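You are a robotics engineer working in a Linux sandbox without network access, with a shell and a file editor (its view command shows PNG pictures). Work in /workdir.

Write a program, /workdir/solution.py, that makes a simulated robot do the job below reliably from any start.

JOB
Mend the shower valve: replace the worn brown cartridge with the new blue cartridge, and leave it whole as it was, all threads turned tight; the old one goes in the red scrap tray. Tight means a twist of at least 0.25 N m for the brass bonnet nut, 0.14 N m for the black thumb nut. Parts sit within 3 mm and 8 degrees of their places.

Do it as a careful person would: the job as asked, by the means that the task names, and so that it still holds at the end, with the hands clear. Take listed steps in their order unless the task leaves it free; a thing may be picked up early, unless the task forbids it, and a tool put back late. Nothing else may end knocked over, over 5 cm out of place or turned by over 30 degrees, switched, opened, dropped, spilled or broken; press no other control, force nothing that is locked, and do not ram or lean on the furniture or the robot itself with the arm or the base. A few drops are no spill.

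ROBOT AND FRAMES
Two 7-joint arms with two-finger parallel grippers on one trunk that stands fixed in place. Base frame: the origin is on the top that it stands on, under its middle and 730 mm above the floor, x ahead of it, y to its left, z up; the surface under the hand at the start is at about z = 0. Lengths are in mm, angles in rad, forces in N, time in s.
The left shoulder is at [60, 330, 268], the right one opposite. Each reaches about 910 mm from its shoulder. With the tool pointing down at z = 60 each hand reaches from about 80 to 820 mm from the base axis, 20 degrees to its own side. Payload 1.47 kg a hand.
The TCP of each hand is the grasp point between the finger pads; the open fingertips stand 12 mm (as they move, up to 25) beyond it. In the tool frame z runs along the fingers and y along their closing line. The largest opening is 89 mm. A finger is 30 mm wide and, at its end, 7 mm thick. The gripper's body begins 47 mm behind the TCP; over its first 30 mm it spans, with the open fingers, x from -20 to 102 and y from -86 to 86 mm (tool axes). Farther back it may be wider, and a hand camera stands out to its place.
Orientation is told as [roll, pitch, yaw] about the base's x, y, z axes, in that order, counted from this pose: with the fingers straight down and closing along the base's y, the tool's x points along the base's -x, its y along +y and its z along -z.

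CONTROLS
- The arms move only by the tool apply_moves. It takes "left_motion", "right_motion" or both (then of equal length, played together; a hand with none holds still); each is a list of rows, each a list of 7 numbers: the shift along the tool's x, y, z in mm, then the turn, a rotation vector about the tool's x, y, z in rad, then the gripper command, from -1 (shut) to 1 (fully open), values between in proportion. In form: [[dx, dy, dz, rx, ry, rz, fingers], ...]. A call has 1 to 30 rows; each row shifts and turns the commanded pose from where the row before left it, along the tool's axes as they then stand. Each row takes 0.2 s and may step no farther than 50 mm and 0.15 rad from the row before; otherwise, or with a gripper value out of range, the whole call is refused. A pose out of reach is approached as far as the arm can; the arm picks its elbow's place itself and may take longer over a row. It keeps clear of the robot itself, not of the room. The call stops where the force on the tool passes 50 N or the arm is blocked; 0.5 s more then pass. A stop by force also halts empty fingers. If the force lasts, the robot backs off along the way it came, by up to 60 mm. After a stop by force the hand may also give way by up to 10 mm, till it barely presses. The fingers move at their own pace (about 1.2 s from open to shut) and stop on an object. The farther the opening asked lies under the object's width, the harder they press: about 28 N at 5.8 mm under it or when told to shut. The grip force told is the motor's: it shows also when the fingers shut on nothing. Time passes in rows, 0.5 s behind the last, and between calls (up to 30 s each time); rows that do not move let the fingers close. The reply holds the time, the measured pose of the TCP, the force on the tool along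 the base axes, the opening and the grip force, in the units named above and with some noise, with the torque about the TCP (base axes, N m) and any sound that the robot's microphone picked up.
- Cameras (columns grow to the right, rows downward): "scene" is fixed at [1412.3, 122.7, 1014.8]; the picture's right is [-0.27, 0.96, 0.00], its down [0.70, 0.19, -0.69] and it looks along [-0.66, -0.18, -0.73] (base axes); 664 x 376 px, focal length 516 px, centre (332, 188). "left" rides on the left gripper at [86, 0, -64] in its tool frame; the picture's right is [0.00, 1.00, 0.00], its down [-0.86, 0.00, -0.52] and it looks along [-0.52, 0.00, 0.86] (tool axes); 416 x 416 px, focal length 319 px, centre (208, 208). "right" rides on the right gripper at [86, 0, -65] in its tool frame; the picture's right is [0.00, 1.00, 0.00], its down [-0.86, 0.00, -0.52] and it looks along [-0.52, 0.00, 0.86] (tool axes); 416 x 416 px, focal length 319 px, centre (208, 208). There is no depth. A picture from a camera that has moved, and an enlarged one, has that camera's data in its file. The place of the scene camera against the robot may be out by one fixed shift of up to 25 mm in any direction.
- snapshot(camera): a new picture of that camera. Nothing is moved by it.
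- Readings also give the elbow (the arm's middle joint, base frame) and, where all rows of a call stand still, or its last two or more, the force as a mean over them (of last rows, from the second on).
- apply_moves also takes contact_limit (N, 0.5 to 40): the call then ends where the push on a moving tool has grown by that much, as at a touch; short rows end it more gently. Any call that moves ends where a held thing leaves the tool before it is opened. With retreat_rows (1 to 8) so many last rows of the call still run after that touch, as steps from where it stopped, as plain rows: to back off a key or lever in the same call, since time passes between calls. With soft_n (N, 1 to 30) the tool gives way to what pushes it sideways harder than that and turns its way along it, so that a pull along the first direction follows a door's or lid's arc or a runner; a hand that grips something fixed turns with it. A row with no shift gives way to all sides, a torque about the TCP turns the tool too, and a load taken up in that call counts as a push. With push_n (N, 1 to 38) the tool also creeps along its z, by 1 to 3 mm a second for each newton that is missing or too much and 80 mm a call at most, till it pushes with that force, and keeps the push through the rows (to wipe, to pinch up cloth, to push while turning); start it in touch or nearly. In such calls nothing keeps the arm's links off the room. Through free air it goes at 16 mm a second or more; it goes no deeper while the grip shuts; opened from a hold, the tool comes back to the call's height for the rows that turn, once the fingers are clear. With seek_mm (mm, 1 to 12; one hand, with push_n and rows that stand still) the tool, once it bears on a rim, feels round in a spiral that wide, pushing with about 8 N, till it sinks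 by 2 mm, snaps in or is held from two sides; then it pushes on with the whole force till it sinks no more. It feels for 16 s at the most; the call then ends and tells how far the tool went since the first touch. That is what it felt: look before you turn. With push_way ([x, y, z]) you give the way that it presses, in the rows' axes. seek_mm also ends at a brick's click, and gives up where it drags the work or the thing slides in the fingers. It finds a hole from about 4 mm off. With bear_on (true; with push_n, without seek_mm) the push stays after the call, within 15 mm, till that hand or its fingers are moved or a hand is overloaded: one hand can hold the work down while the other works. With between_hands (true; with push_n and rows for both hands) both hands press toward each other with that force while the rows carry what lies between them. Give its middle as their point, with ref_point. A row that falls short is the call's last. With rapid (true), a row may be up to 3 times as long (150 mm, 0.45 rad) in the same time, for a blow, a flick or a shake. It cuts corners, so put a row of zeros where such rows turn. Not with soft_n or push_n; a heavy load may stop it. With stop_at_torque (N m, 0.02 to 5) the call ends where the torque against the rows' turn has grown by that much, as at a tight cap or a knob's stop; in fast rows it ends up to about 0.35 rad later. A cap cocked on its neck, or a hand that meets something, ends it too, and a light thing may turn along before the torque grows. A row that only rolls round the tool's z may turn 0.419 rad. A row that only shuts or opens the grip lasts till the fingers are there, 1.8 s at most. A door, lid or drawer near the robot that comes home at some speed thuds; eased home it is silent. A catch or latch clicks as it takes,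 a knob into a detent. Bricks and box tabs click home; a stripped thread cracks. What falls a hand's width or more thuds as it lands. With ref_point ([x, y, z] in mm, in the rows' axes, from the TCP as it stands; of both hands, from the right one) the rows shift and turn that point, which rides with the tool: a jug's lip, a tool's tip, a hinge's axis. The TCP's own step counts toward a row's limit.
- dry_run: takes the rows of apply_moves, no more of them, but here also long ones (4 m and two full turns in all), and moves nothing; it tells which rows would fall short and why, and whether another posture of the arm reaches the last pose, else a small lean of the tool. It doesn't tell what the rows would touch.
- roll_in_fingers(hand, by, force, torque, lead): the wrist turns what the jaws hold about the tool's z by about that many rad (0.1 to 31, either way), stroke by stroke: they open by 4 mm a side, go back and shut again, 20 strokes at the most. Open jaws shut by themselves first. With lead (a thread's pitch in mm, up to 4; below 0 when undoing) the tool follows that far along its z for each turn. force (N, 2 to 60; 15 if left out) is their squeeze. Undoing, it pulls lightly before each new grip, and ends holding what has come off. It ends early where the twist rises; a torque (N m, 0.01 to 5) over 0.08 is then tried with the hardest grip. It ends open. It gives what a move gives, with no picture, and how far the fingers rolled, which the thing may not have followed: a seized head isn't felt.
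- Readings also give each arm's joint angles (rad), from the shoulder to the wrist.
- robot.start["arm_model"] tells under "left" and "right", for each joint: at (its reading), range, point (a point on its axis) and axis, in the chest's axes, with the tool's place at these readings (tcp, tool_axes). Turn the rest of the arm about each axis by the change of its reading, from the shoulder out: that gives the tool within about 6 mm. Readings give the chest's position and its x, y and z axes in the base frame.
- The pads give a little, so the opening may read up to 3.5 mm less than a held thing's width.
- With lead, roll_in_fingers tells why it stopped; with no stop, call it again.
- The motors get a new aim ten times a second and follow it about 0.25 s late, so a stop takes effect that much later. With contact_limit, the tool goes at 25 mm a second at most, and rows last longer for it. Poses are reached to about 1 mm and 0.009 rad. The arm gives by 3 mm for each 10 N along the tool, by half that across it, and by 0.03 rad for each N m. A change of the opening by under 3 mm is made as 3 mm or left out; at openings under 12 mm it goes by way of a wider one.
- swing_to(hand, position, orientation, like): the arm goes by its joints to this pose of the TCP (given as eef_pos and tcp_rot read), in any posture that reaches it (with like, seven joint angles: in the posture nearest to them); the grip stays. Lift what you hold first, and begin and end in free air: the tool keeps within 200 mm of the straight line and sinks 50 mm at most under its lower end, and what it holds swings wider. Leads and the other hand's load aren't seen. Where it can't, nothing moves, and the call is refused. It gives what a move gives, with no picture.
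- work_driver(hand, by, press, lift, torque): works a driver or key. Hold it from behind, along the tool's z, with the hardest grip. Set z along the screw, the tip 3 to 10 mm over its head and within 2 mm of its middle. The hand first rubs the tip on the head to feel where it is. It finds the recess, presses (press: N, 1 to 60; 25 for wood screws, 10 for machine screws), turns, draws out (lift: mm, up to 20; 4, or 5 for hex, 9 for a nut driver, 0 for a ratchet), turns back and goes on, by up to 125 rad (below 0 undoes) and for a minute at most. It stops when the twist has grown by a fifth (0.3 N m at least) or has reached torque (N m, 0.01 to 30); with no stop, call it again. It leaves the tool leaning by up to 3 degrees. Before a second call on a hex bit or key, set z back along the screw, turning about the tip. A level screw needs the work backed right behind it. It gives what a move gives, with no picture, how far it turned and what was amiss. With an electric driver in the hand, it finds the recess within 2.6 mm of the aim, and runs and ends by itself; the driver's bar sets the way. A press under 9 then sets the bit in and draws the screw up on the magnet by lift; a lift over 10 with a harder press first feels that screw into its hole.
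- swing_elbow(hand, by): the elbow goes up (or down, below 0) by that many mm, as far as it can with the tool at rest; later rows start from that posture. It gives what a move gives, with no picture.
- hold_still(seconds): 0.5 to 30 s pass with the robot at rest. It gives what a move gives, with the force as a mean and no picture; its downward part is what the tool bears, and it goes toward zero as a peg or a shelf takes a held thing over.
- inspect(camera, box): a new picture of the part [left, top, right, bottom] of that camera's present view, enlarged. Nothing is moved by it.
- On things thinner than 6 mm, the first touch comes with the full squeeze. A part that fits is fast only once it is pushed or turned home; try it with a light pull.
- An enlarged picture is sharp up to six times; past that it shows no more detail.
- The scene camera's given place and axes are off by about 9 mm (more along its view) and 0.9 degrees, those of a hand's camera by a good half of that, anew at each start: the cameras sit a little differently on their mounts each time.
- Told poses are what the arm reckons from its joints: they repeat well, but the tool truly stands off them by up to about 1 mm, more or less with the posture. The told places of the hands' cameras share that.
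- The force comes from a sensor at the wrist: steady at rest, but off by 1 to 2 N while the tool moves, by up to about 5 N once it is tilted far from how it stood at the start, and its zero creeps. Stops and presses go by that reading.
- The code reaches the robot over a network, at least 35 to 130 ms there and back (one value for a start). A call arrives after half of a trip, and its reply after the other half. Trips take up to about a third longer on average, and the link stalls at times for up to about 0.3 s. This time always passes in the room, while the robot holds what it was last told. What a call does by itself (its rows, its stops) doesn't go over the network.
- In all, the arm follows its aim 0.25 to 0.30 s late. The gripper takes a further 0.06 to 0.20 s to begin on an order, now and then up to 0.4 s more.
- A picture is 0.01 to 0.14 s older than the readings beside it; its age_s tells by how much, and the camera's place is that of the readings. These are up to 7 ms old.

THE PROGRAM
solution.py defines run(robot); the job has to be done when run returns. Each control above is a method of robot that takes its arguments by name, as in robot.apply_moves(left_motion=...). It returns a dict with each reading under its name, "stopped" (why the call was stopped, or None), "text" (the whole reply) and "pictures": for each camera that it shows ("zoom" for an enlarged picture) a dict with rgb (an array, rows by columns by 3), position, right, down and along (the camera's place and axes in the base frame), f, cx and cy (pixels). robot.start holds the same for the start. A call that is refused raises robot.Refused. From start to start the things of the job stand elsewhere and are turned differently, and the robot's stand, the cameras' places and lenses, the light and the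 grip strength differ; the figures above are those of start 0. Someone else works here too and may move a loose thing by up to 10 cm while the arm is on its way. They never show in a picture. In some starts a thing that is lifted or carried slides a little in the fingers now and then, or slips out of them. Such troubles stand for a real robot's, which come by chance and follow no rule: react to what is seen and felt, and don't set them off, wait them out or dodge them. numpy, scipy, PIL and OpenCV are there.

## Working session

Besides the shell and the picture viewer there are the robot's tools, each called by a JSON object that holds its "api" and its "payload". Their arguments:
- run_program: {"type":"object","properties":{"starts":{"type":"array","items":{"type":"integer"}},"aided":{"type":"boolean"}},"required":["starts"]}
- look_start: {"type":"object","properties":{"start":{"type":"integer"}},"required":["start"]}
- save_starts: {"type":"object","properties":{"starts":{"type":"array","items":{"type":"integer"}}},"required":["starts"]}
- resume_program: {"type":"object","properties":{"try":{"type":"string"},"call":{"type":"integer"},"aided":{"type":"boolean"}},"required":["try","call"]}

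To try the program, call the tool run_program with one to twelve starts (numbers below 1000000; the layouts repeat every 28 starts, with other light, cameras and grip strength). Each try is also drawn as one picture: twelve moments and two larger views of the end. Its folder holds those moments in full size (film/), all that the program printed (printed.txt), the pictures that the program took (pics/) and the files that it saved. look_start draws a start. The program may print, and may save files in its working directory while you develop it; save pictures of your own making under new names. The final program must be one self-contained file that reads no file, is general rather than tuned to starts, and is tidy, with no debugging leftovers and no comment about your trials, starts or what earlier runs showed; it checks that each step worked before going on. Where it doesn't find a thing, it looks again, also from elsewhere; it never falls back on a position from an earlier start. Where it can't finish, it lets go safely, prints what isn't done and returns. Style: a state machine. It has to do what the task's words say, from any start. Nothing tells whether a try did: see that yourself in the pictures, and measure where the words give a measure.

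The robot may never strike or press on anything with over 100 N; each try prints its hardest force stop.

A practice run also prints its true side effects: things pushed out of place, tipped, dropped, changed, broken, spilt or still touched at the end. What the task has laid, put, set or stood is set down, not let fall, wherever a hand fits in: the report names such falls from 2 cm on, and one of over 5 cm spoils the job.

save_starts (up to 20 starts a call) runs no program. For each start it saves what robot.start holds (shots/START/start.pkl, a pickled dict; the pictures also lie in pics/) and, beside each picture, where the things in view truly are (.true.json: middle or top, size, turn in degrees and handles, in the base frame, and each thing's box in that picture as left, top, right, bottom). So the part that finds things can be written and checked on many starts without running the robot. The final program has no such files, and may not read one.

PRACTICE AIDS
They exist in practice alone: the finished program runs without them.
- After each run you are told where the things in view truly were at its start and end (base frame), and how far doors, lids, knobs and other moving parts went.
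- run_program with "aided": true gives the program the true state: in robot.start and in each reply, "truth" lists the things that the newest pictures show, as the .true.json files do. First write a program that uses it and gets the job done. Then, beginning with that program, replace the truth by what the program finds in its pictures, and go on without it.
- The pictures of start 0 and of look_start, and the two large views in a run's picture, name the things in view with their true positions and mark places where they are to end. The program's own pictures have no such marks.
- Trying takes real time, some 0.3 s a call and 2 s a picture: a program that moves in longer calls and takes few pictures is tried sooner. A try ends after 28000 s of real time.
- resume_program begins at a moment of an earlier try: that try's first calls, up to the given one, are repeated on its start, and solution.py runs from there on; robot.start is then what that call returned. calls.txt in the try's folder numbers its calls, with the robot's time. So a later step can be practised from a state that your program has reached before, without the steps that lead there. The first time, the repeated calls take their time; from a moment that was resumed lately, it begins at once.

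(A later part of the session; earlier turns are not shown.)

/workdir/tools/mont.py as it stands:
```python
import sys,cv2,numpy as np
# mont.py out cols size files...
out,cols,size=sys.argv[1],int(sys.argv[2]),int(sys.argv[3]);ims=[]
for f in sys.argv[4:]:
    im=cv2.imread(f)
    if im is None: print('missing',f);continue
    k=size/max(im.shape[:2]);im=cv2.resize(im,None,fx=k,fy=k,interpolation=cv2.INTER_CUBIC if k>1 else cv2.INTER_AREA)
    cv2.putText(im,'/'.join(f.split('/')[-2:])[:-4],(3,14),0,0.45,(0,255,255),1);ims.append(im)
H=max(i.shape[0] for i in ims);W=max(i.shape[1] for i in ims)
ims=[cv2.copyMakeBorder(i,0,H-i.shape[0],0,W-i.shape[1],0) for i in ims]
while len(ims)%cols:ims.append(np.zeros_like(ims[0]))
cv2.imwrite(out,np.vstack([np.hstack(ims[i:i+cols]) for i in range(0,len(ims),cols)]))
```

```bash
    def place_for(self, part, grip, width, lying=False):
        """The tool pose that sets the part down on the board, standing or lying, or None."""
        bench, options, spots = self.bench, [], self.free_spots(part)
        sides = self.front + around(12)
        for side, way in product(sides, (1, -1) if lying else (0,)):
            R = hand_axes(side)
            R = swing(R @ grip.axis, way * heading(side) if lying else Z) @ R
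            turned = Pose((0, 0, 0), R) * grip
            offset = -flat(turned(part.shape.middle)) - Z * turned(part.shape.corners)[:, 2].min()
            points, spare = hand_points(width)
            if R[2, 2] < -0.25 and (Pose(offset, R)(points)[:, 2] - spare).min() > 1:
                cost = self.dislike(Pose(offset, R))
                options += [(cost + 0.02 * rank, Pose(spot + offset, R)) for rank, spot in enumerate(spots[:120])]
        for _, tool in sorted(options, key=lambda option: option[0])[:700]:
            foot = (tool * grip).p
            above = Pose(flat(foot) + Z * (foot[2] + part.grip), hand_axes(self.arm.azimuth(foot)))
            if (all(map(self.arm.reaches, (tool, tool.shifted(80 * Z), above.shifted(100 * Z))))
                    and all(norm(tool.p - other.p) > 40 for other in self.failed)
                    and all(bench.room(tool.shifted(rise * Z), width + 15, (part, grip), [part]) > 20
                            for rise in (0, 40, 80))):
                return tool
        return None

    def place_in_tray(self):
        """The tool pose that lays the held cartridge in the tray, as flat as the hand can."""
        (part, grip), bench, options = self.load, self.bench, []
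        tray = bench.tray.pose
        for end, turn, slope, slack in product((0, np.pi), (0, -15, 15, -30, 30), (24, 30, 38, 48, 60), (8, 20)):
            side = bearing(tray.R[:, 0]) + end + turn * DEGREE
            R = hand_axes(side, (90 - slope) * DEGREE)
            R = swing(R @ grip.axis, -R[:, 2]) @ R
            rim = (Pose((0, 0, 0), R) * grip)(part.shape.corners)
            foot = tray((0, 0, TRAY_FLOOR)) + heading(side) * (53 - slack)
            tool = Pose(foot - flat(R @ grip.p) - Z * rim[:, 2].min(), R)
            raised = tool.shifted(8 * Z)
            if (self.arm.reaches(tool, 2) and self.arm.reaches(tool.shifted(40 * Z), 2)
                    and bench.room(raised, part.width + 15, self.load) > 4
                    and all(bench.room(tool.shifted(rise * Z), 25, self.load, [bench.tray]) > 12 for rise in (0, 50))):
                options.append((slope + abs(turn) / 4 + slack / 3 + 20 * self.dislike(tool) * 0, tool))
        for _, tool in sorted(options, key=lambda option: option[0])[:12]:
            if self.arm.could_follow(self.route(tool.shifted(35 * Z)) + [tool]):
                return tool
        raise Setback("the hand cannot get at the tray")

    # ---- taking and letting go

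    def grasp(self, part, hold):
        arm = self.arm
        self.failed.append(hold.tool)
        arm.set_fingers(hold.opening)
        self.travel(self.backed_off(part, hold.tool, hold.opening))
        if not arm.feel(hold.tool) and norm(arm.pose.p - hold.tool.p) > 3:
            raise Setback("the fingers touched something on the way in")
        arm.set_fingers(0)
        if not hold.width - 4 < arm.gap < hold.width + 3:
            arm.set_fingers(max(hold.opening, arm.gap + 6))
            raise Setback(f"the fingers shut to {arm.gap:.0f} mm, not on it")
        self.failed.pop()
        arm.held_width = hold.width
        arm.relax()
        self.take_up(part)

    def take_up(self, part):
        grip = self.arm.pose.inverse() * part.pose
        self.load = part, grip.shifted(-Y * grip(part.shape.middle)[1])

    def lift(self):
        """Draws the held part straight up till it is free, against friction if need be."""
        arm, (part, grip) = self.arm, self.load
        foot = (arm.pose * grip).p
        on_guide = norm(flat(foot - self.bench.seat_of(part).p)) < 8
        top = arm.pose.p[2] + max(12.0, part.mouth + 4 - foot[2] if on_guide else 0.0)
        part.seated, part.pose = False, None
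        while arm.pose.p[2] < top - 1.5 and not arm.feel(arm.aim.raised_to(top), 5):
            for step in count():
                arm.lean_on(-2.5)
                if step > 1 and arm.force[2] > -2.5:
                    break
                if arm.force[2] < -44 or arm.pose.p[2] > top + 4:
                    self.lower_again()
                    raise Setback("it does not come free")

    def lower_again(self):
        while self.arm.force[2] < -3:
            self.arm.lean_on(2.5)
        part = self.load[0]
        self.let_go()
        part.seated = True

    def let_go(self):
        arm, (part, grip) = self.arm, self.load
        arm.relax()
        part.pose, self.load = arm.pose * grip, None
        arm.set_fingers(arm.gap + 15)
        self.draw_back(part)

    def draw_back(self, part):
        self.arm.aim = self.arm.pose
        self.arm.play(line(self.arm.aim, self.backed_off(part, self.arm.aim, self.arm.gap), 12))

    def set_down(self, tool, clearance=25.0):
        """Lowers the held part till it touches what is under it, and lets go."""
        self.failed.append(tool)
        self.travel(tool.shifted(clearance * Z))
        if self.arm.feel(tool.shifted(-16 * Z), 3):
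            raise Setback("there is nothing under it where it was to stand")
        if self.arm.pose.p[2] > tool.p[2] + 11:
            raise Setback("it touched something before it was down")
        self.failed.pop()
        self.let_go()

    def measure_grip(self):
        """Sees how the part lies in the fingers."""
        (part, grip), tool = self.load, self.arm.pose
        shape, pose = part.shape, tool * grip
        view = self.view(pose(shape.middle), shape.radius + 12, past_load=False)
        in_jaws = np.array([[*tool.R[:, 0], 0, 0, 0], [*tool.axis, 0, 0, 0], [0, 0, 0, *tool.R[:, 1]],
                            [0, 0, 0, *tool.axis]])
        slides = sorted(product((0, -4, 4), (0, 4, 8, -4), (0, -0.15, 0.15)), key=lambda s: norm(s * vec(1, 1, 25)))
        starts = (pose.nudged(vec(*slide, 0) @ in_jaws, grip.local((0, 0, 15))) for slide in slides)
        pose, agreed = best_fit(shape, starts, [view], in_jaws, 3, 0.62)
        pose, agreed = best_fit(shape, [pose], [view], WAYS, 1)
        if agreed < 0.45:
            raise Setback("it is not to be made out in the fingers")
        self.load = part, tool.inverse() * pose

    # ---- work on the valve

    def unscrew(self, part):
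        arm = self.arm
        for _ in range(7):
            arm.roll_in_fingers(by=-31, force=30, lead=-part.pitch)
            if "come off" in arm.text:
                arm.opening, arm.held_width = 0, part.width
                self.load = part, Pose((0, 0, part.grip), rot(X * np.pi))
                return
            self.load = None
        raise Setback("it does not come off its thread")

    def aim_at_guide(self, part):
        """The seat of the held part, as a close picture of its guide shows it."""
        valve = self.bench.valve.pose
        if not part.round:
            return valve * Pose(part.seat)
        top = valve(part.seat * (1, 1, 0) + Z * part.mouth)
        shape = part.guide + CARTRIDGE.at(0, 0, CARTRIDGE_SEAT) if part is self.bench.bonnet else part.guide
        pose, agreed = best_fit(shape, [valve], [self.view(top, part.guide.radius + 5)], SLIDE, 1.5)
        return (pose if agreed > 0.35 else valve) * Pose(part.seat)

    def tool_at(self, seat):
        """The tool pose that puts the held part upright with its foot at the seat."""
        part, grip = self.load
        R = hand_axes(self.front)
        R = swing(R @ grip.axis, Z) @ R
        turn = 0.0 if part.round else wrap(2 * (bearing(seat.R[:, 0]) - bearing(R @ grip.R[:, 0]))) / 2
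        tools = [Pose(seat.p - turned @ grip.p, turned) for turned in (rot(Z * turn) @ R, rot(Z * (turn + np.pi)) @ R)]
        return next(filter(self.arm.reaches, tools), tools[0])

    def slip_over(self, seat):
        """Lowers the held part onto its guide till it meets its seat, thread or seal."""
        arm, (part, grip) = self.arm, self.load
        tool = self.tool_at(seat)
        stem = CARTRIDGE_SEAT + 95 if part in (self.bench.plate, self.bench.bonnet) else 0
        self.travel(tool.shifted(Z * (max(part.mouth, stem) + 7 - seat.p[2])))
        for shift in [0 * X] + [r * heading(a) for r, n in ((0, 1), (1.0, 4), (1.9, 6)) for a in around(n) + r]:
            arm.fly(line(arm.aim, tool.shifted(shift + Z * (arm.aim.p[2] - tool.p[2]))))
            arm.feel(tool.shifted(shift - 2 * Z), 3)
            if (arm.pose * grip).p[2] < part.mouth - 2.5:
                return
            arm.play([arm.aim.shifted(4 * Z)])
        raise Setback("it does not find its way on")

    def press_home(self, seat):
        arm, (part, grip) = self.arm, self.load
        for _ in range(70):
            if arm.force[2] > self.PUSH or (arm.pose * grip).p[2] < seat.p[2] - 8:
                break
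            arm.lean_on(2.5)
        arm.relax()

    def screw_on(self, seat):
        """Turns the part that has just been put on its thread till it is tight."""
        arm, (part, grip) = self.arm, self.load
        arm.relax()
        part.pose, self.load = arm.pose * grip, None
        arm.set_fingers(part.width + 8)
        arm.fly(line(arm.aim, Pose(flat(seat.p) + Z * (part.pose.p[2] + part.grip), hand_axes(self.front))))
        for _ in range(7):
            arm.roll_in_fingers(by=31, force=20, lead=part.pitch, torque=part.twist)
            if "rose to the torque" in arm.text:
                break
        self.draw_back(part)
        if "rose to the torque" not in arm.text and False:
            raise Setback("it does not get tight")


E
sed -i 's/^from itertools import chain/from itertools import chain, count, product/' src/00_head.py
cat > src/80_job.py <<'E'
# ---------------------------------------------------------------- the job

class Job:
    """The state machine. Each state is a method that does its work and gives the next state."""

    MOST_SETBACKS = 7                   # for any one step

    def __init__(self, robot):
        self.robot = robot
        self.bench = bench = Bench()
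        self.fitter = Fitter(robot, bench)
        self.steps = ([(part, self.park) for part in (bench.knob, *bench.nuts, bench.plate, bench.bonnet)]
                      + [(bench.old, self.scrap)]
                      + [(part, self.fit_on) for part in (bench.new, bench.bonnet, bench.plate, *bench.nuts, bench.knob)])
        self.setbacks = 0
        self.lost_at = None

    @property
    def part(self):
        return self.steps[0][0]

    def run(self):
        state = self.clear_left_arm
        while state is not None:
            try:
                state = state()
            except (Setback, self.robot.Refused) as setback:
                state = self.note(setback, state)

    def note(self, setback, state):
        print(f"{state.__name__}, {self.part.name if self.steps else 'valve'}: {setback}")
        fitter = self.fitter
        if isinstance(setback, Dropped):
            part = fitter.load[0]
            part.pose, part.seated, fitter.load = None, False, None
            self.lost_at = fitter.arm.pose.p
        if state == self.give_up:
            return self.finish
        if state == self.finish:
            return None
        self.setbacks += 1
        return self.give_up if self.setbacks > self.MOST_SETBACKS else self.back_off

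    # ---- states

    def clear_left_arm(self):
        arm = Arm(self.robot, "left")
        raised = arm.pose.raised_to(420)
        aside = Pose(flat(arm.shoulder) + (240, 190, 420), raised.R)
        arm.play(line(arm.aim, raised, 25) + [raised] + line(raised, aside))
        self.fitter.arm.fly(line(self.fitter.arm.aim, self.fitter.drawn_in(self.fitter.arm.aim.raised_to(380))))
        return self.choose

    def choose(self):
        if self.bench.board.pose is None:
            return self.survey
        if not self.steps:
            return self.finish
        if self.fitter.load:
            return self.steps[0][1]
        return self.take_off if self.part.seated else self.pick_up

    def survey(self):
        self.fitter.survey(self.setbacks)
        self.setbacks = 0
        return self.choose

    def take_off(self):
        fitter, part = self.fitter, self.part
        fitter.locate_valve()
        hold = fitter.first_hold(part, fitter.holds_along(part))
        if hold is None:
            raise Setback("the hand cannot get at it")
        fitter.grasp(part, hold)
        if part.pitch:
            fitter.unscrew(part)
        fitter.lift()
        return self.choose

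    def pick_up(self):
        fitter, part = self.fitter, self.part
        fitter.locate(part, self.lost_at)
        hold = fitter.first_hold(part, fitter.holds_along(part))
        if hold is None:
            return self.turn_upright
        fitter.grasp(part, hold)
        fitter.lift()
        return self.choose

    def turn_upright(self):
        """Stands a fallen or ill-placed part on the board, by way of its side if need be."""
        fitter, part = self.fitter, self.part
        holds = fitter.holds_across(part)
        for lying, hold in product((False, True), holds[:40]):
            place = fitter.place_for(part, hold.tool.inverse() * part.pose, hold.width, lying)
            if place is not None and fitter.can_approach(part, hold):
                fitter.grasp(part, hold)
                fitter.lift()
                fitter.set_down(place)
                if not lying:
                    part.pose = Pose(flat(part.pose.p) + Z * BOARD_TOP)
                return self.pick_up
        raise Setback("the hand cannot get at it")

    def put_aside(self):
        fitter = self.fitter
        (part, grip), width = fitter.load, round(fitter.arm.gap)
        place = fitter.place_for(part, grip, width) or fitter.place_for(part, grip, width, lying=True)
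        if place is None:
            raise Setback("there is no room to set it down")
        fitter.set_down(place)
        part.pose = place * grip
        return self.choose

    def park(self):
        self.put_aside()
        return self.next_step

    def scrap(self):
        fitter = self.fitter
        fitter.locate_tray()
        fitter.measure_grip()
        fitter.set_down(fitter.place_in_tray(), 35)
        return self.check_tray

    def check_tray(self):
        tray = self.bench.tray
        view = self.fitter.look(tray.place, 300, 90, size=90)
        floor = (view.silhouette(slab(58, 43, 29, 30), tray.pose) > 0) & ~view.behind_hand
        covered = (view.colour("red")[floor] < 0.5).sum() / view.scale(tray.place) ** 2
        self.part.pose, self.lost_at = None, tray.place
        if covered < 700:
            raise Setback("it is not in the tray")
        return self.next_step

    def fit_on(self):
        fitter, part = self.fitter, self.part
        fitter.go_to_see(self.bench.valve.pose((0, 0, 115)), 225, size=70)
        fitter.measure_grip()
        fitter.locate_valve()
        seat = fitter.aim_at_guide(part)
        fitter.slip_over(seat)
        part.seated = True
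        if part.pitch:
            fitter.screw_on(seat)
        else:
            fitter.press_home(seat)
            fitter.let_go()
        return self.check_seat

    def check_seat(self):
        part = self.part
        self.bench.put_valve(self.bench.valve.pose)
        view = self.fitter.locate_valve()
        seat = self.bench.seat_of(part)
        shape = STEM if part is self.bench.new else part.shape
        pose, agreed = best_fit(shape, [seat.shifted(rise * Z) for rise in (0, 4, 8, 14)], [view], RISE, 3, 0.6)
        if agreed < 0.3 or abs(pose.p[2] - seat.p[2]) > 2.2:
            raise Setback("it does not sit in its place")
        return self.next_step

    def next_step(self):
        self.steps.pop(0)
        self.setbacks = 0
        self.fitter.failed.clear()
        return self.choose

    def back_off(self):
        fitter, arm = self.fitter, self.fitter.arm
        arm.relax()
        if fitter.load:
            fitter.lift()
            return self.put_aside if self.setbacks % 2 == 0 else self.choose
        arm.set_fingers(min(arm.gap + 8, WIDE_OPEN))
        arm.feel(arm.aim.shifted(-40 * arm.aim.axis), 6)
        return self.choose

    def give_up(self):
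        if self.fitter.load:
            self.fitter.lift()
            self.put_aside()
        return self.finish

    def finish(self):
        for part, state in self.steps:
            print(f"Not done: {state.__name__.replace('_', ' ')}, {part.name}")
        arm = self.fitter.arm
        if not self.fitter.load:
            arm.play(line(arm.aim, self.fitter.drawn_in(arm.aim.raised_to(330)), 25))
        return None


def run(robot):
    Job(robot).run()
E
cat > tools/hook.py <<'E'


# ======== DEV HOOK
import pickle as _pk, time as _tm, functools as _ft, traceback as _tb
np.set_printoptions(precision=2, suppress=True, linewidth=220)
DEV = dict(stop_after=None, drops={}, quiet=False)
class _R:
    def __init__(s, r):
        s.r = r; s.start = r.start; s.Refused = r.Refused; s.n = 0; s.t = 0; s.truth = r.start.get('truth'); s.lean = []
    def __getattr__(s, k):
        f = getattr(s.r, k)
        def g(**a):
            rep = f(**a); s.n += 1
            if 'truth' in rep and k in ('snapshot', 'inspect'): s.truth = rep['truth']
            if 't' in rep: s.t = rep['t']
            if k == 'dry_run':
                if 'short' in rep['text']: print('      dry:', rep['text'][:230])
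            elif 'right_eef_pos' in rep:
                ex = [x[:120] for x in rep['text'].split('\n') if not x.startswith(('left_', 'right_', 'chest', 't:')) and 'joints allow' not in x]
                rows = a.get('right_motion', [])
                F = rep['right_wrist_force']
                if len(rows) == 1 and abs(abs(rows[0][2]) - 2.5) < .3 and not ex:
                    s.lean.append(f"{rep['right_eef_pos'][2]:.1f}:{F[2]:.0f}")
                else:
                    s.flush()
                    print(f"    #{s.n} t{s.t:.0f} {k[:5]}{len(rows)}{'c' if 'contact_limit' in a else ''}", rep['right_eef_pos'], rep['right_tcp_rot'], 'F', F, 'gap', rep['right_finger_gap'], 'j7', rep['right_joint angles'][6], *ex)
            return rep
        return g
    def flush(s):
        if s.lean: print('      lean', ' '.join(s.lean)); s.lean = []
_G = {}
def _fmt(x):
    if isinstance(x, Pose): return f'P{x.p} tilt{np.degrees(x.tilt):.1f}@{np.degrees(bearing(x.axis)):.0f} yaw{np.degrees(bearing(x.R[:,0])):.1f}'
    if isinstance(x, Thing): return x.name
    if isinstance(x, Hold): return f'Hold({x.tool.p} lean{np.degrees(attitude(x.tool)[0])} side{np.degrees(attitude(x.tool)[1]):.0f} w{x.width} o{x.opening} c{x.cost:.2f})'
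    if isinstance(x, (tuple, list)): return '(' + ' '.join(map(_fmt, x[:4])) + ')'
    if isinstance(x, float): return f'{x:.2f}'
    if isinstance(x, View): return f'v{getattr(x, "idx", "?")}'
    if callable(x) and hasattr(x, '__name__'): return x.__name__
    if isinstance(x, Shape): return 'S'
    return str(x)
def _trace(cls, names, pre=False):
    for n in names:
        def mk(f, n):
            @_ft.wraps(f)
            def g(self, *a, **k):
                _G['r'].flush()
                if pre:
                    print(f'== {n} [{self.part.name if self.steps else ""}] call {_G["r"].n} t{_G["r"].t:.0f} wall{_tm.time()-_G["t0"]:.0f}')
                    if DEV['stop_after'] and DEV['stop_after'](self, n): raise SystemExit
                t = _tm.process_time(); r = f(self, *a, **k); _G['r'].flush()
                if not pre: print(f'  {n}', *map(_fmt, [x for x in a if not isinstance(x, list)]), '->', _fmt(r), f'cpu{_tm.process_time()-t:.1f}')
                return r
            return g
        setattr(cls, n, mk(getattr(cls, n), n))
_trace(Job, [n for n in ('survey take_off pick_up turn_upright put_aside park scrap check_tray fit_on check_seat back_off give_up finish hold_valve').split() if hasattr(Job, n)], True)
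_trace(Fitter, 'spot_valve fit_tray recognise examine confirm first_hold place_in_tray aim_at_guide'.split())
_bf = best_fit
def best_fit(shape, starts, views, ways, reach, enough=0.75):
    r = _bf(shape, starts, views, ways, reach, enough); print('    fit', _fmt(views), _fmt(r)); return r
_fm = fit_mount
def fit_mount(shape, pose, views, eye, reach):
    r = _fm(shape, pose, views, eye, reach); print('    mount', _fmt(r), eye.mount.p, f'{agreement(shape, r, views):.2f}'); return r
_mg = Fitter.measure_grip
def _mg2(self):
    _mg(self); g = self.load[1]; print('  grip', g.p, 'tilt', np.degrees(g.axis[:2]), 'spin', round(np.degrees(bearing(g.R[:, 0])), 1))
Fitter.measure_grip = _mg2
_vw = Scout.view
def _vw2(self, point=None, half=None, past_load=True):
    v = _vw(self, point, half, past_load); v.idx = _G['i'] = _G.get('i', -1) + 1
    cv2.imwrite(f'v{v.idx:03d}.png', v.rgb[:, :, ::-1].astype(np.uint8))
    P = lambda p: None if p is None else (p.p, p.R)
    b = self.bench; things = [b.board, b.valve, b.leaflet, b.tray, *b.parts]
    _pk.dump(dict(f=v.f, cx=v.centre[0] + .5, cy=v.centre[1] + .5, tool=P(v.tool), gap=v.gap, mount=P(self.eye.mount), wood=self.eye.wood, front=self.front,
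                  load=self.load and (b.parts.index(self.load[0]), P(self.load[1])), past=past_load, poses=[P(t.pose) for t in things], seated=[p.seated for p in b.parts],
                  truth=_G['r'].truth), open(f'v{v.idx:03d}.pkl', 'wb'))
    if _G['r'].truth and not DEV['quiet']:
        print(f'    v{v.idx} T', '; '.join(f"{t['name'].split()[-2][:5]}{t['name'].split()[-1][:3]} {t.get('centre', t.get('top'))} {t.get('tilt', '')}" for t in _G['r'].truth if ' ' in t['name'] and 'board' not in t['name']).replace('.0', ''))
    return v
Scout.view = _vw2
def run(robot):
    _G.clear(); _G['r'] = r = _R(robot); _G['t0'] = _tm.time()
    try:
        _G['job'] = job = Job(r)
        if 'setup' in DEV: DEV['setup'](job)
        job.run()
    except SystemExit: pass
    except Exception: print(_tb.format_exc())
    r.flush(); print('END calls', r.n, 't', r.t, 'wall', round(_tm.time() - _G['t0']), 'cpu', round(_tm.process_time()))
E
cat > tools/build.sh <<'E'
#!/bin/bash
# build.sh [dev] [extra python]
cd /workdir
if [ "$1" = dev ]; then cat src/*.py tools/hook.py > solution.py; echo "$2" >> solution.py; else cat src/*.py > solution.py; fi
python -c "exec(compile(open('solution.py').read(),'solution.py','exec'))" && wc -l solution.py
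E
chmod +x tools/build.sh; tools/build.sh dev "DEV['stop_after']=lambda job,n:n=='take_off'"; python -m pyflakes solution.py 2>&1 | head; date
```

```text
1727 solution.py
python3.13: No module named pyflakes
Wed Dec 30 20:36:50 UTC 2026
```

{"api": "run_program", "payload": {"starts": [4,8], "aided": true}}

```text
start 4: the program ran to its end; ended at 156 s after 109 calls; force stops 0; side effects: none; picture: runs/020_start4/film.png
truly, at the start (base frame, mm): new blue cartridge middle [462.0, 204.0, 60.0], turned -68.0 degrees; white shower knob middle [382.0, 35.0, 155.0], turned 45.0 degrees; nickel cover plate middle [382.0, 35.0, 127.0], turned 45.0 degrees; black thumb nut middle [424.0, 78.0, 128.0], turned 45.0 degrees; red scrap tray top [672.0, 170.0, 16.0], turned 45.0 degrees; leaflet middle [245.0, 177.0, 162.0], turned 73.0 degrees; red scrap tray middle [672.0, 170.0, 27.0], turned 45.0 degrees; shower valve middle [382.0, 35.0, 74.0], turned 45.0 degrees
truly, at the end (base frame, mm): new blue cartridge middle [462.0, 204.0, 60.0], turned -68.0 degrees; white shower knob middle [382.0, 35.0, 155.0], turned 45.0 degrees; nickel cover plate middle [382.0, 35.0, 127.0], turned 45.0 degrees; black thumb nut middle [424.0, 78.0, 128.0], turned 45.0 degrees; red scrap tray top [672.0, 170.0, 16.0], turned 45.0 degrees; leaflet middle [245.0, 177.0, 162.0], turned 73.0 degrees; shower valve middle [382.0, 35.0, 74.0], turned 45.0 degrees; shower valve board middle [417.0, 0.0, 12.0], turned 45.0 degrees; red scrap tray middle [672.0, 170.0, 27.0], turned 45.0 degrees
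, 60] 0; showekno [382, 35, 155] 0; coverpla [382, 35, 127] 0; thumbnut [340, -7, 128] 0; thumbnut [424, 78, 128] 0; scraptra [672, 170, 16] ; showeval [382, 35, 74] 0; scraptra [672, 170, 27] 0
    #98 t137 apply12 [392.1, 40.1, 224.7] [0.0, -0.002, -2.351] F [-0.2, 0.2, -0.3] gap 88.9 j7 -0.264
    #99 t138 apply1 [391.0, 39.2, 222.5] [0.0, 0.005, -2.363] F [0.0, 0.3, 0.2] gap 88.9 j7 -0.251
    v38 T bluecar [462, 204, 60] 0; showekno [382, 35, 155] 0; coverpla [382, 35, 127] 0; thumbnut [340, -7, 128] 0; thumbnut [424, 78, 128] 0; scraptra [672, 170, 16] ; showeval [382, 35, 74] 0; scraptra [672, 170, 27] 0
    #101 t141 apply12 [382.8, 38.4, 208.7] [0.002, 0.004, -0.793] F [0.1, 0.2, -0.2] gap 88.9 j7 -1.635
    #102 t142 apply1 [383.2, 39.8, 210.4] [0.0, -0.005, -0.784] F [0.1, 0.3, -0.2] gap 88.9 j7 -1.641
    v39 T bluecar [462, 204, 60] 0; showekno [382, 35, 155] 0; coverpla [382, 35, 127] 0; thumbnut [340, -7, 128] 0; thumbnut [424, 78, 128] 0; scraptra [672, 170, 16] ; showeval [382, 35, 74] 0; scraptra [672, 170, 27] 0
    mount P[382.19  35.26   0.  ] tilt0.0@0 yaw45.0 [ 87.64  -2.55 -70.2 ] 0.79
  fit_tray [668.27 166.46  30.  ] -> True cpu0.3
    #104 t149 apply25 [484.9, 136.4, 240.3] [-0.003, 0.005, 2.009] F [-0.1, 0.0, 0.2] gap 88.9 j7 1.546
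    v40 T bluecar [462, 204, 60] 0; showekno [382, 35, 155] 0; coverpla [382, 35, 127] 0; thumbnut [340, -7, 128] 0; thumbnut [424, 78, 128] 0; scraptra [672, 170, 16] ; showeval [382, 35, 74] 0; scraptra [672, 170, 27] 0
    #106 t150 apply3 [470.4, 181.1, 157.7] [-0.003, 0.007, 2.011] F [0.2, 0.4, -0.3] gap 88.9 j7 1.593
    v41 T bluecar [462, 204, 60] 0; showekno [382, 35, 155] 0; coverpla [382, 35, 127] 0; thumbnut [340, -7, 128] 0; thumbnut [424, 78, 128] 0; scraptra [672, 170, 16] ; showeval [382, 35, 74] 0; scraptra [672, 170, 27] 0
    #108 t156 apply29 [439.0, 215.0, 158.0] [0.004, -0.004, -0.258] F [0.3, 0.5, 0.5] gap 88.9 j7 -2.182
    v42 T bluecar [462, 204, 60] 0; showekno [382, 35, 155] 0; coverpla [382, 35, 127] 0; thumbnut [340, -7, 128] 0; thumbnut [424, 78, 128] 0; scraptra [672, 170, 16] ; showeval [382, 35, 74] 0; scraptra [672, 170, 27] 0
    fit (v41 v42) (P[462.74 203.9   12.39] tilt0.2@155 yaw6.8 0.81)
  recognise new cartridge [462.53 205.31  39.68] -> P[462.6  203.96  12.39] tilt0.0@155 yaw6.8 cpu0.9
  examine new cartridge v32 [229.13 274.24] -> P[462.6  203.96  12.39] tilt0.0@155 yaw6.8 cpu1.1
== take_off [knob] call 109 t156 wall175
END calls 109 t 156.4 wall 175 cpu 10

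start 8: the program ran to its end; ended at 45 s after 25 calls; force stops 0; side effects: none; picture: runs/020_start8/film.png
truly, at the start (base frame, mm): new blue cartridge middle [557.0, 95.0, 33.0], turned -152.0 degrees; white shower knob middle [594.0, -106.0, 155.0], turned 45.0 degrees; nickel cover plate middle [594.0, -106.0, 127.0], turned 45.0 degrees; black thumb nut middle [552.0, -148.0, 128.0], turned 45.0 degrees; black thumb nut middle [636.0, -64.0, 128.0], turned 45.0 degrees; red scrap tray top [884.0, 28.0, 16.0], turned 45.0 degrees; leaflet middle [393.0, 93.0, 133.0], turned 45.0 degrees; shower valve middle [594.0, -106.0, 74.0], turned 45.0 degrees; shower valve board middle [629.0, -141.0, 12.0], turned 45.0 degrees
truly, at the end (base frame, mm): new blue cartridge middle [557.0, 95.0, 33.0], turned -152.0 degrees; white shower knob middle [594.0, -106.0, 155.0], turned 45.0 degrees; nickel cover plate middle [594.0, -106.0, 127.0], turned 45.0 degrees; black thumb nut middle [552.0, -148.0, 128.0], turned 45.0 degrees; black thumb nut middle [636.0, -64.0, 128.0], turned 45.0 degrees; red scrap tray top [884.0, 28.0, 16.0], turned 45.0 degrees; leaflet middle [393.0, 93.0, 133.0], turned 45.0 degrees; shower valve middle [594.0, -106.0, 74.0], turned 45.0 degrees; shower valve board middle [629.0, -141.0, 12.0], turned 45.0 degrees; red scrap tray middle [884.0, 28.0, 27.0], turned 45.0 degrees; light bulb middle [-14.0, 622.0, 202.0], turned 135.0 degrees
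 0; thumbnut [636, -64, 128] 0; scraptra [884, 28, 16] ; showeval [594, -106, 74] 0; scraptra [884, 28, 27] 0; lightbul [-14, 622, 202] 0
    #15 t27 apply12 [606.1, -97.0, 229.6] [0.0, 0.0, -2.351] F [-0.3, -0.3, -0.2] gap 88.7 j7 -0.691
    v6 T bluecar [557, 95, 33] 63; showekno [594, -106, 155] 0; coverpla [594, -106, 127] 0; thumbnut [552, -148, 128] 0; thumbnut [636, -64, 128] 0; scraptra [884, 28, 16] ; showeval [594, -106, 74] 0; scraptra [884, 28, 27] 0; lightbul [-14, 622, 202] 0
    #17 t30 apply12 [592.2, -98.4, 216.7] [0.003, -0.004, -0.785] F [0.2, -0.1, 0.0] gap 88.7 j7 -2.143
    v7 T bluecar [557, 95, 33] 63; showekno [594, -106, 155] 0; coverpla [594, -106, 127] 0; thumbnut [552, -148, 128] 0; thumbnut [636, -64, 128] 0; scraptra [884, 28, 16] ; showeval [594, -106, 74] 0; scraptra [884, 28, 27] 0; lightbul [-14, 622, 202] 0
    mount P[ 593.99 -105.49    0.  ] tilt0.0@0 yaw45.2 [ 84.51  -2.74 -63.3 ] 0.69
  fit_tray [879.55  28.89  30.  ] -> True cpu0.3
    #19 t38 apply30 [543.1, -0.7, 246.6] [-0.002, 0.0, 1.436] F [-0.2, -0.2, -0.1] gap 88.7 j7 1.836
    #20 t38 apply1 [543.6, -2.4, 245.2] [-0.002, 0.0, 1.438] F [0.0, -0.3, -0.1] gap 88.7 j7 1.831
    v8 T bluecar [557, 95, 33] 63; showekno [594, -106, 155] 0; coverpla [594, -106, 127] 0; thumbnut [552, -148, 128] 0; thumbnut [636, -64, 128] 0; scraptra [884, 28, 16] ; showeval [594, -106, 74] 0; lightbul [-14, 622, 202] 0; scraptra [884, 28, 27] 0
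    #22 t40 apply3 [566.4, 53.0, 143.1] [0.0, 0.002, 1.438] F [0.1, -0.3, 0.1] gap 88.7 j7 1.883
    v9 T bluecar [557, 95, 33] 63; showekno [594, -106, 155] 0; coverpla [594, -106, 127] 0; thumbnut [552, -148, 128] 0; thumbnut [636, -64, 128] 0; scraptra [884, 28, 16] ; showeval [594, -106, 74] 0; scraptra [884, 28, 27] 0; lightbul [-14, 622, 202] 0
    #24 t45 apply22 [585.1, 109.9, 142.6] [0.002, 0.001, -1.875] F [-0.2, -0.1, 0.0] gap 88.7 j7 -0.822
    v10 T bluecar [557, 95, 33] 63; showekno [594, -106, 155] 0; coverpla [594, -106, 127] 0; thumbnut [552, -148, 128] 0; thumbnut [636, -64, 128] 0; scraptra [884, 28, 16] ; showeval [594, -106, 74] 0; scraptra [884, 28, 27] 0; lightbul [-14, 622, 202] 0
    fit (v9 v10) (P[587.03  65.97  11.5 ] tilt62.7@135 yaw23.7 0.70)
  recognise new cartridge [572.61  82.64  19.59] -> P[587.03  65.97  11.5 ] tilt62.7@135 yaw23.7 cpu1.0
  examine new cartridge v0 [333.98 196.98] -> P[587.03  65.97  11.5 ] tilt62.7@135 yaw23.7 cpu1.2
== take_off [knob] call 25 t45 wall45
END calls 25 t 44.9 wall 45 cpu 5
```

```bash
cd /workdir; wc -l src/*.py; grep -v "^    #\|^    v[0-9]" runs/020_start4/printed.txt | cut -c1-220 | head -70; grep -v "^    #\|^    v[0-9]" runs/020_start8/printed.txt | cut -c1-220 | head -20; python tools/mont.py out/a.png 5 380 runs/020_start4/v00[0-4].png runs/020_start8/v00[0-4].png
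```

```text
   15 src/00_head.py
  110 src/10_geom.py
  150 src/20_shape.py
   74 src/25_things.py
  270 src/30_view.py
  133 src/40_arm.py
  101 src/50_bench.py
  299 src/60_look.py
  291 src/70_hand.py
  194 src/80_job.py
 1637 total
== survey [knob] call 2 t5 wall4
  spot_valve v0 -> P[383.25  37.04   0.  ] tilt0.0@0 yaw45.2 cpu0.0
    mount P[382.25  35.27   0.  ] tilt0.0@0 yaw45.1 [ 87.41  -3.19 -69.73] 0.80
    fit (v0 v1 v2 v3) (P[347.68 138.51   0.  ] tilt63.0@-16 yaw74.5 0.29)
    fit (v0 v1 v2 v3) (P[351.83 134.96  50.4 ] tilt51.7@-13 yaw73.0 0.77)
    fit (v0 v1 v2 v3) (P[ 561.43 -144.18    0.  ] tilt63.0@135 yaw-135.0 0.48)
    fit (v0 v1 v2 v3) (P[ 559.29 -148.07   -1.92] tilt67.9@135 yaw-135.3 0.49)
    mount P[382.15  35.31   0.  ] tilt0.0@0 yaw45.0 [ 87.66  -3.15 -70.2 ] 0.78
  fit_tray [666.14 165.64  30.  ] -> True cpu0.3
    fit (v9 v10) (P[462.4  203.9   12.25] tilt0.1@-57 yaw9.6 0.84)
  recognise new cartridge [463.77 205.55  41.26] -> None cpu0.9
  examine new cartridge v1 [332.57 168.63] -> None cpu1.1
    fit (v12 v13) (P[462.47 203.59  12.1 ] tilt0.2@127 yaw-20.5 0.81)
  recognise new cartridge [463.16 204.03  42.65] -> None cpu0.9
  examine new cartridge v3 [59.76 13.25] -> None cpu1.0
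survey, knob: it is not to be seen
== back_off [knob] call 80 t106 wall123
== survey [knob] call 82 t109 wall125
  spot_valve v31 -> None cpu0.0
  spot_valve v32 -> P[380.28  35.6    0.  ] tilt0.0@0 yaw45.6 cpu0.1
    mount P[382.21  35.26   0.  ] tilt0.0@0 yaw45.0 [ 87.91  -2.82 -69.74] 0.81
    fit (v32 v33 v34 v35) (P[310.47  95.54   0.  ] tilt63.0@-33 yaw57.3 0.26)
    fit (v32 v33 v34 v35) (P[352.02 134.59  51.16] tilt50.3@-13 yaw73.0 0.73)
    fit (v32 v33 v34 v35) (P[ 565.51 -140.42    0.  ] tilt63.0@135 yaw-135.1 0.58)
    fit (v32 v33 v34 v35) (P[ 567.39 -144.45   -5.6 ] tilt64.6@134 yaw-135.7 0.58)
    mount P[382.19  35.26   0.  ] tilt0.0@0 yaw45.0 [ 87.64  -2.55 -70.2 ] 0.79
  fit_tray [668.27 166.46  30.  ] -> True cpu0.3
    fit (v41 v42) (P[462.74 203.9   12.39] tilt0.2@155 yaw6.8 0.81)
  recognise new cartridge [462.53 205.31  39.68] -> P[462.6  203.96  12.39] tilt0.0@155 yaw6.8 cpu0.9
  examine new cartridge v32 [229.13 274.24] -> P[462.6  203.96  12.39] tilt0.0@155 yaw6.8 cpu1.1
== take_off [knob] call 109 t156 wall175
END calls 109 t 156.4 wall 175 cpu 10
== survey [knob] call 2 t5 wall3
  spot_valve v0 -> P[ 589.52 -101.21    0.  ] tilt0.0@0 yaw45.9 cpu0.0
    mount P[ 594.01 -105.53    0.  ] tilt0.0@0 yaw45.1 [ 85.15  -2.42 -62.63] 0.71
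    fit (v0 v1 v2 v3) (P[459.16  26.61   0.  ] tilt63.0@-45 yaw44.8 0.55)
    fit (v0 v1 v2 v3) (P[461.1   24.85   5.53] tilt60.3@-46 yaw44.6 0.87)
    fit (v0 v1 v2 v3) (P[ 876.38 -183.31    0.  ] tilt63.0@135 yaw-135.4 0.46)
    fit (v0 v1 v2 v3) (P[ 862.17 -146.96   46.1 ] tilt43.9@163 yaw-123.3 0.40)
    mount P[ 593.99 -105.49    0.  ] tilt0.0@0 yaw45.2 [ 84.51  -2.74 -63.3 ] 0.69
  fit_tray [879.55  28.89  30.  ] -> True cpu0.3
    fit (v9 v10) (P[587.03  65.97  11.5 ] tilt62.7@135 yaw23.7 0.70)
  recognise new cartridge [572.61  82.64  19.59] -> P[587.03  65.97  11.5 ] tilt62.7@135 yaw23.7 cpu1.0
  examine new cartridge v0 [333.98 196.98] -> P[587.03  65.97  11.5 ] tilt62.7@135 yaw23.7 cpu1.2
== take_off [knob] call 25 t45 wall45
END calls 25 t 44.9 wall 45 cpu 5
```

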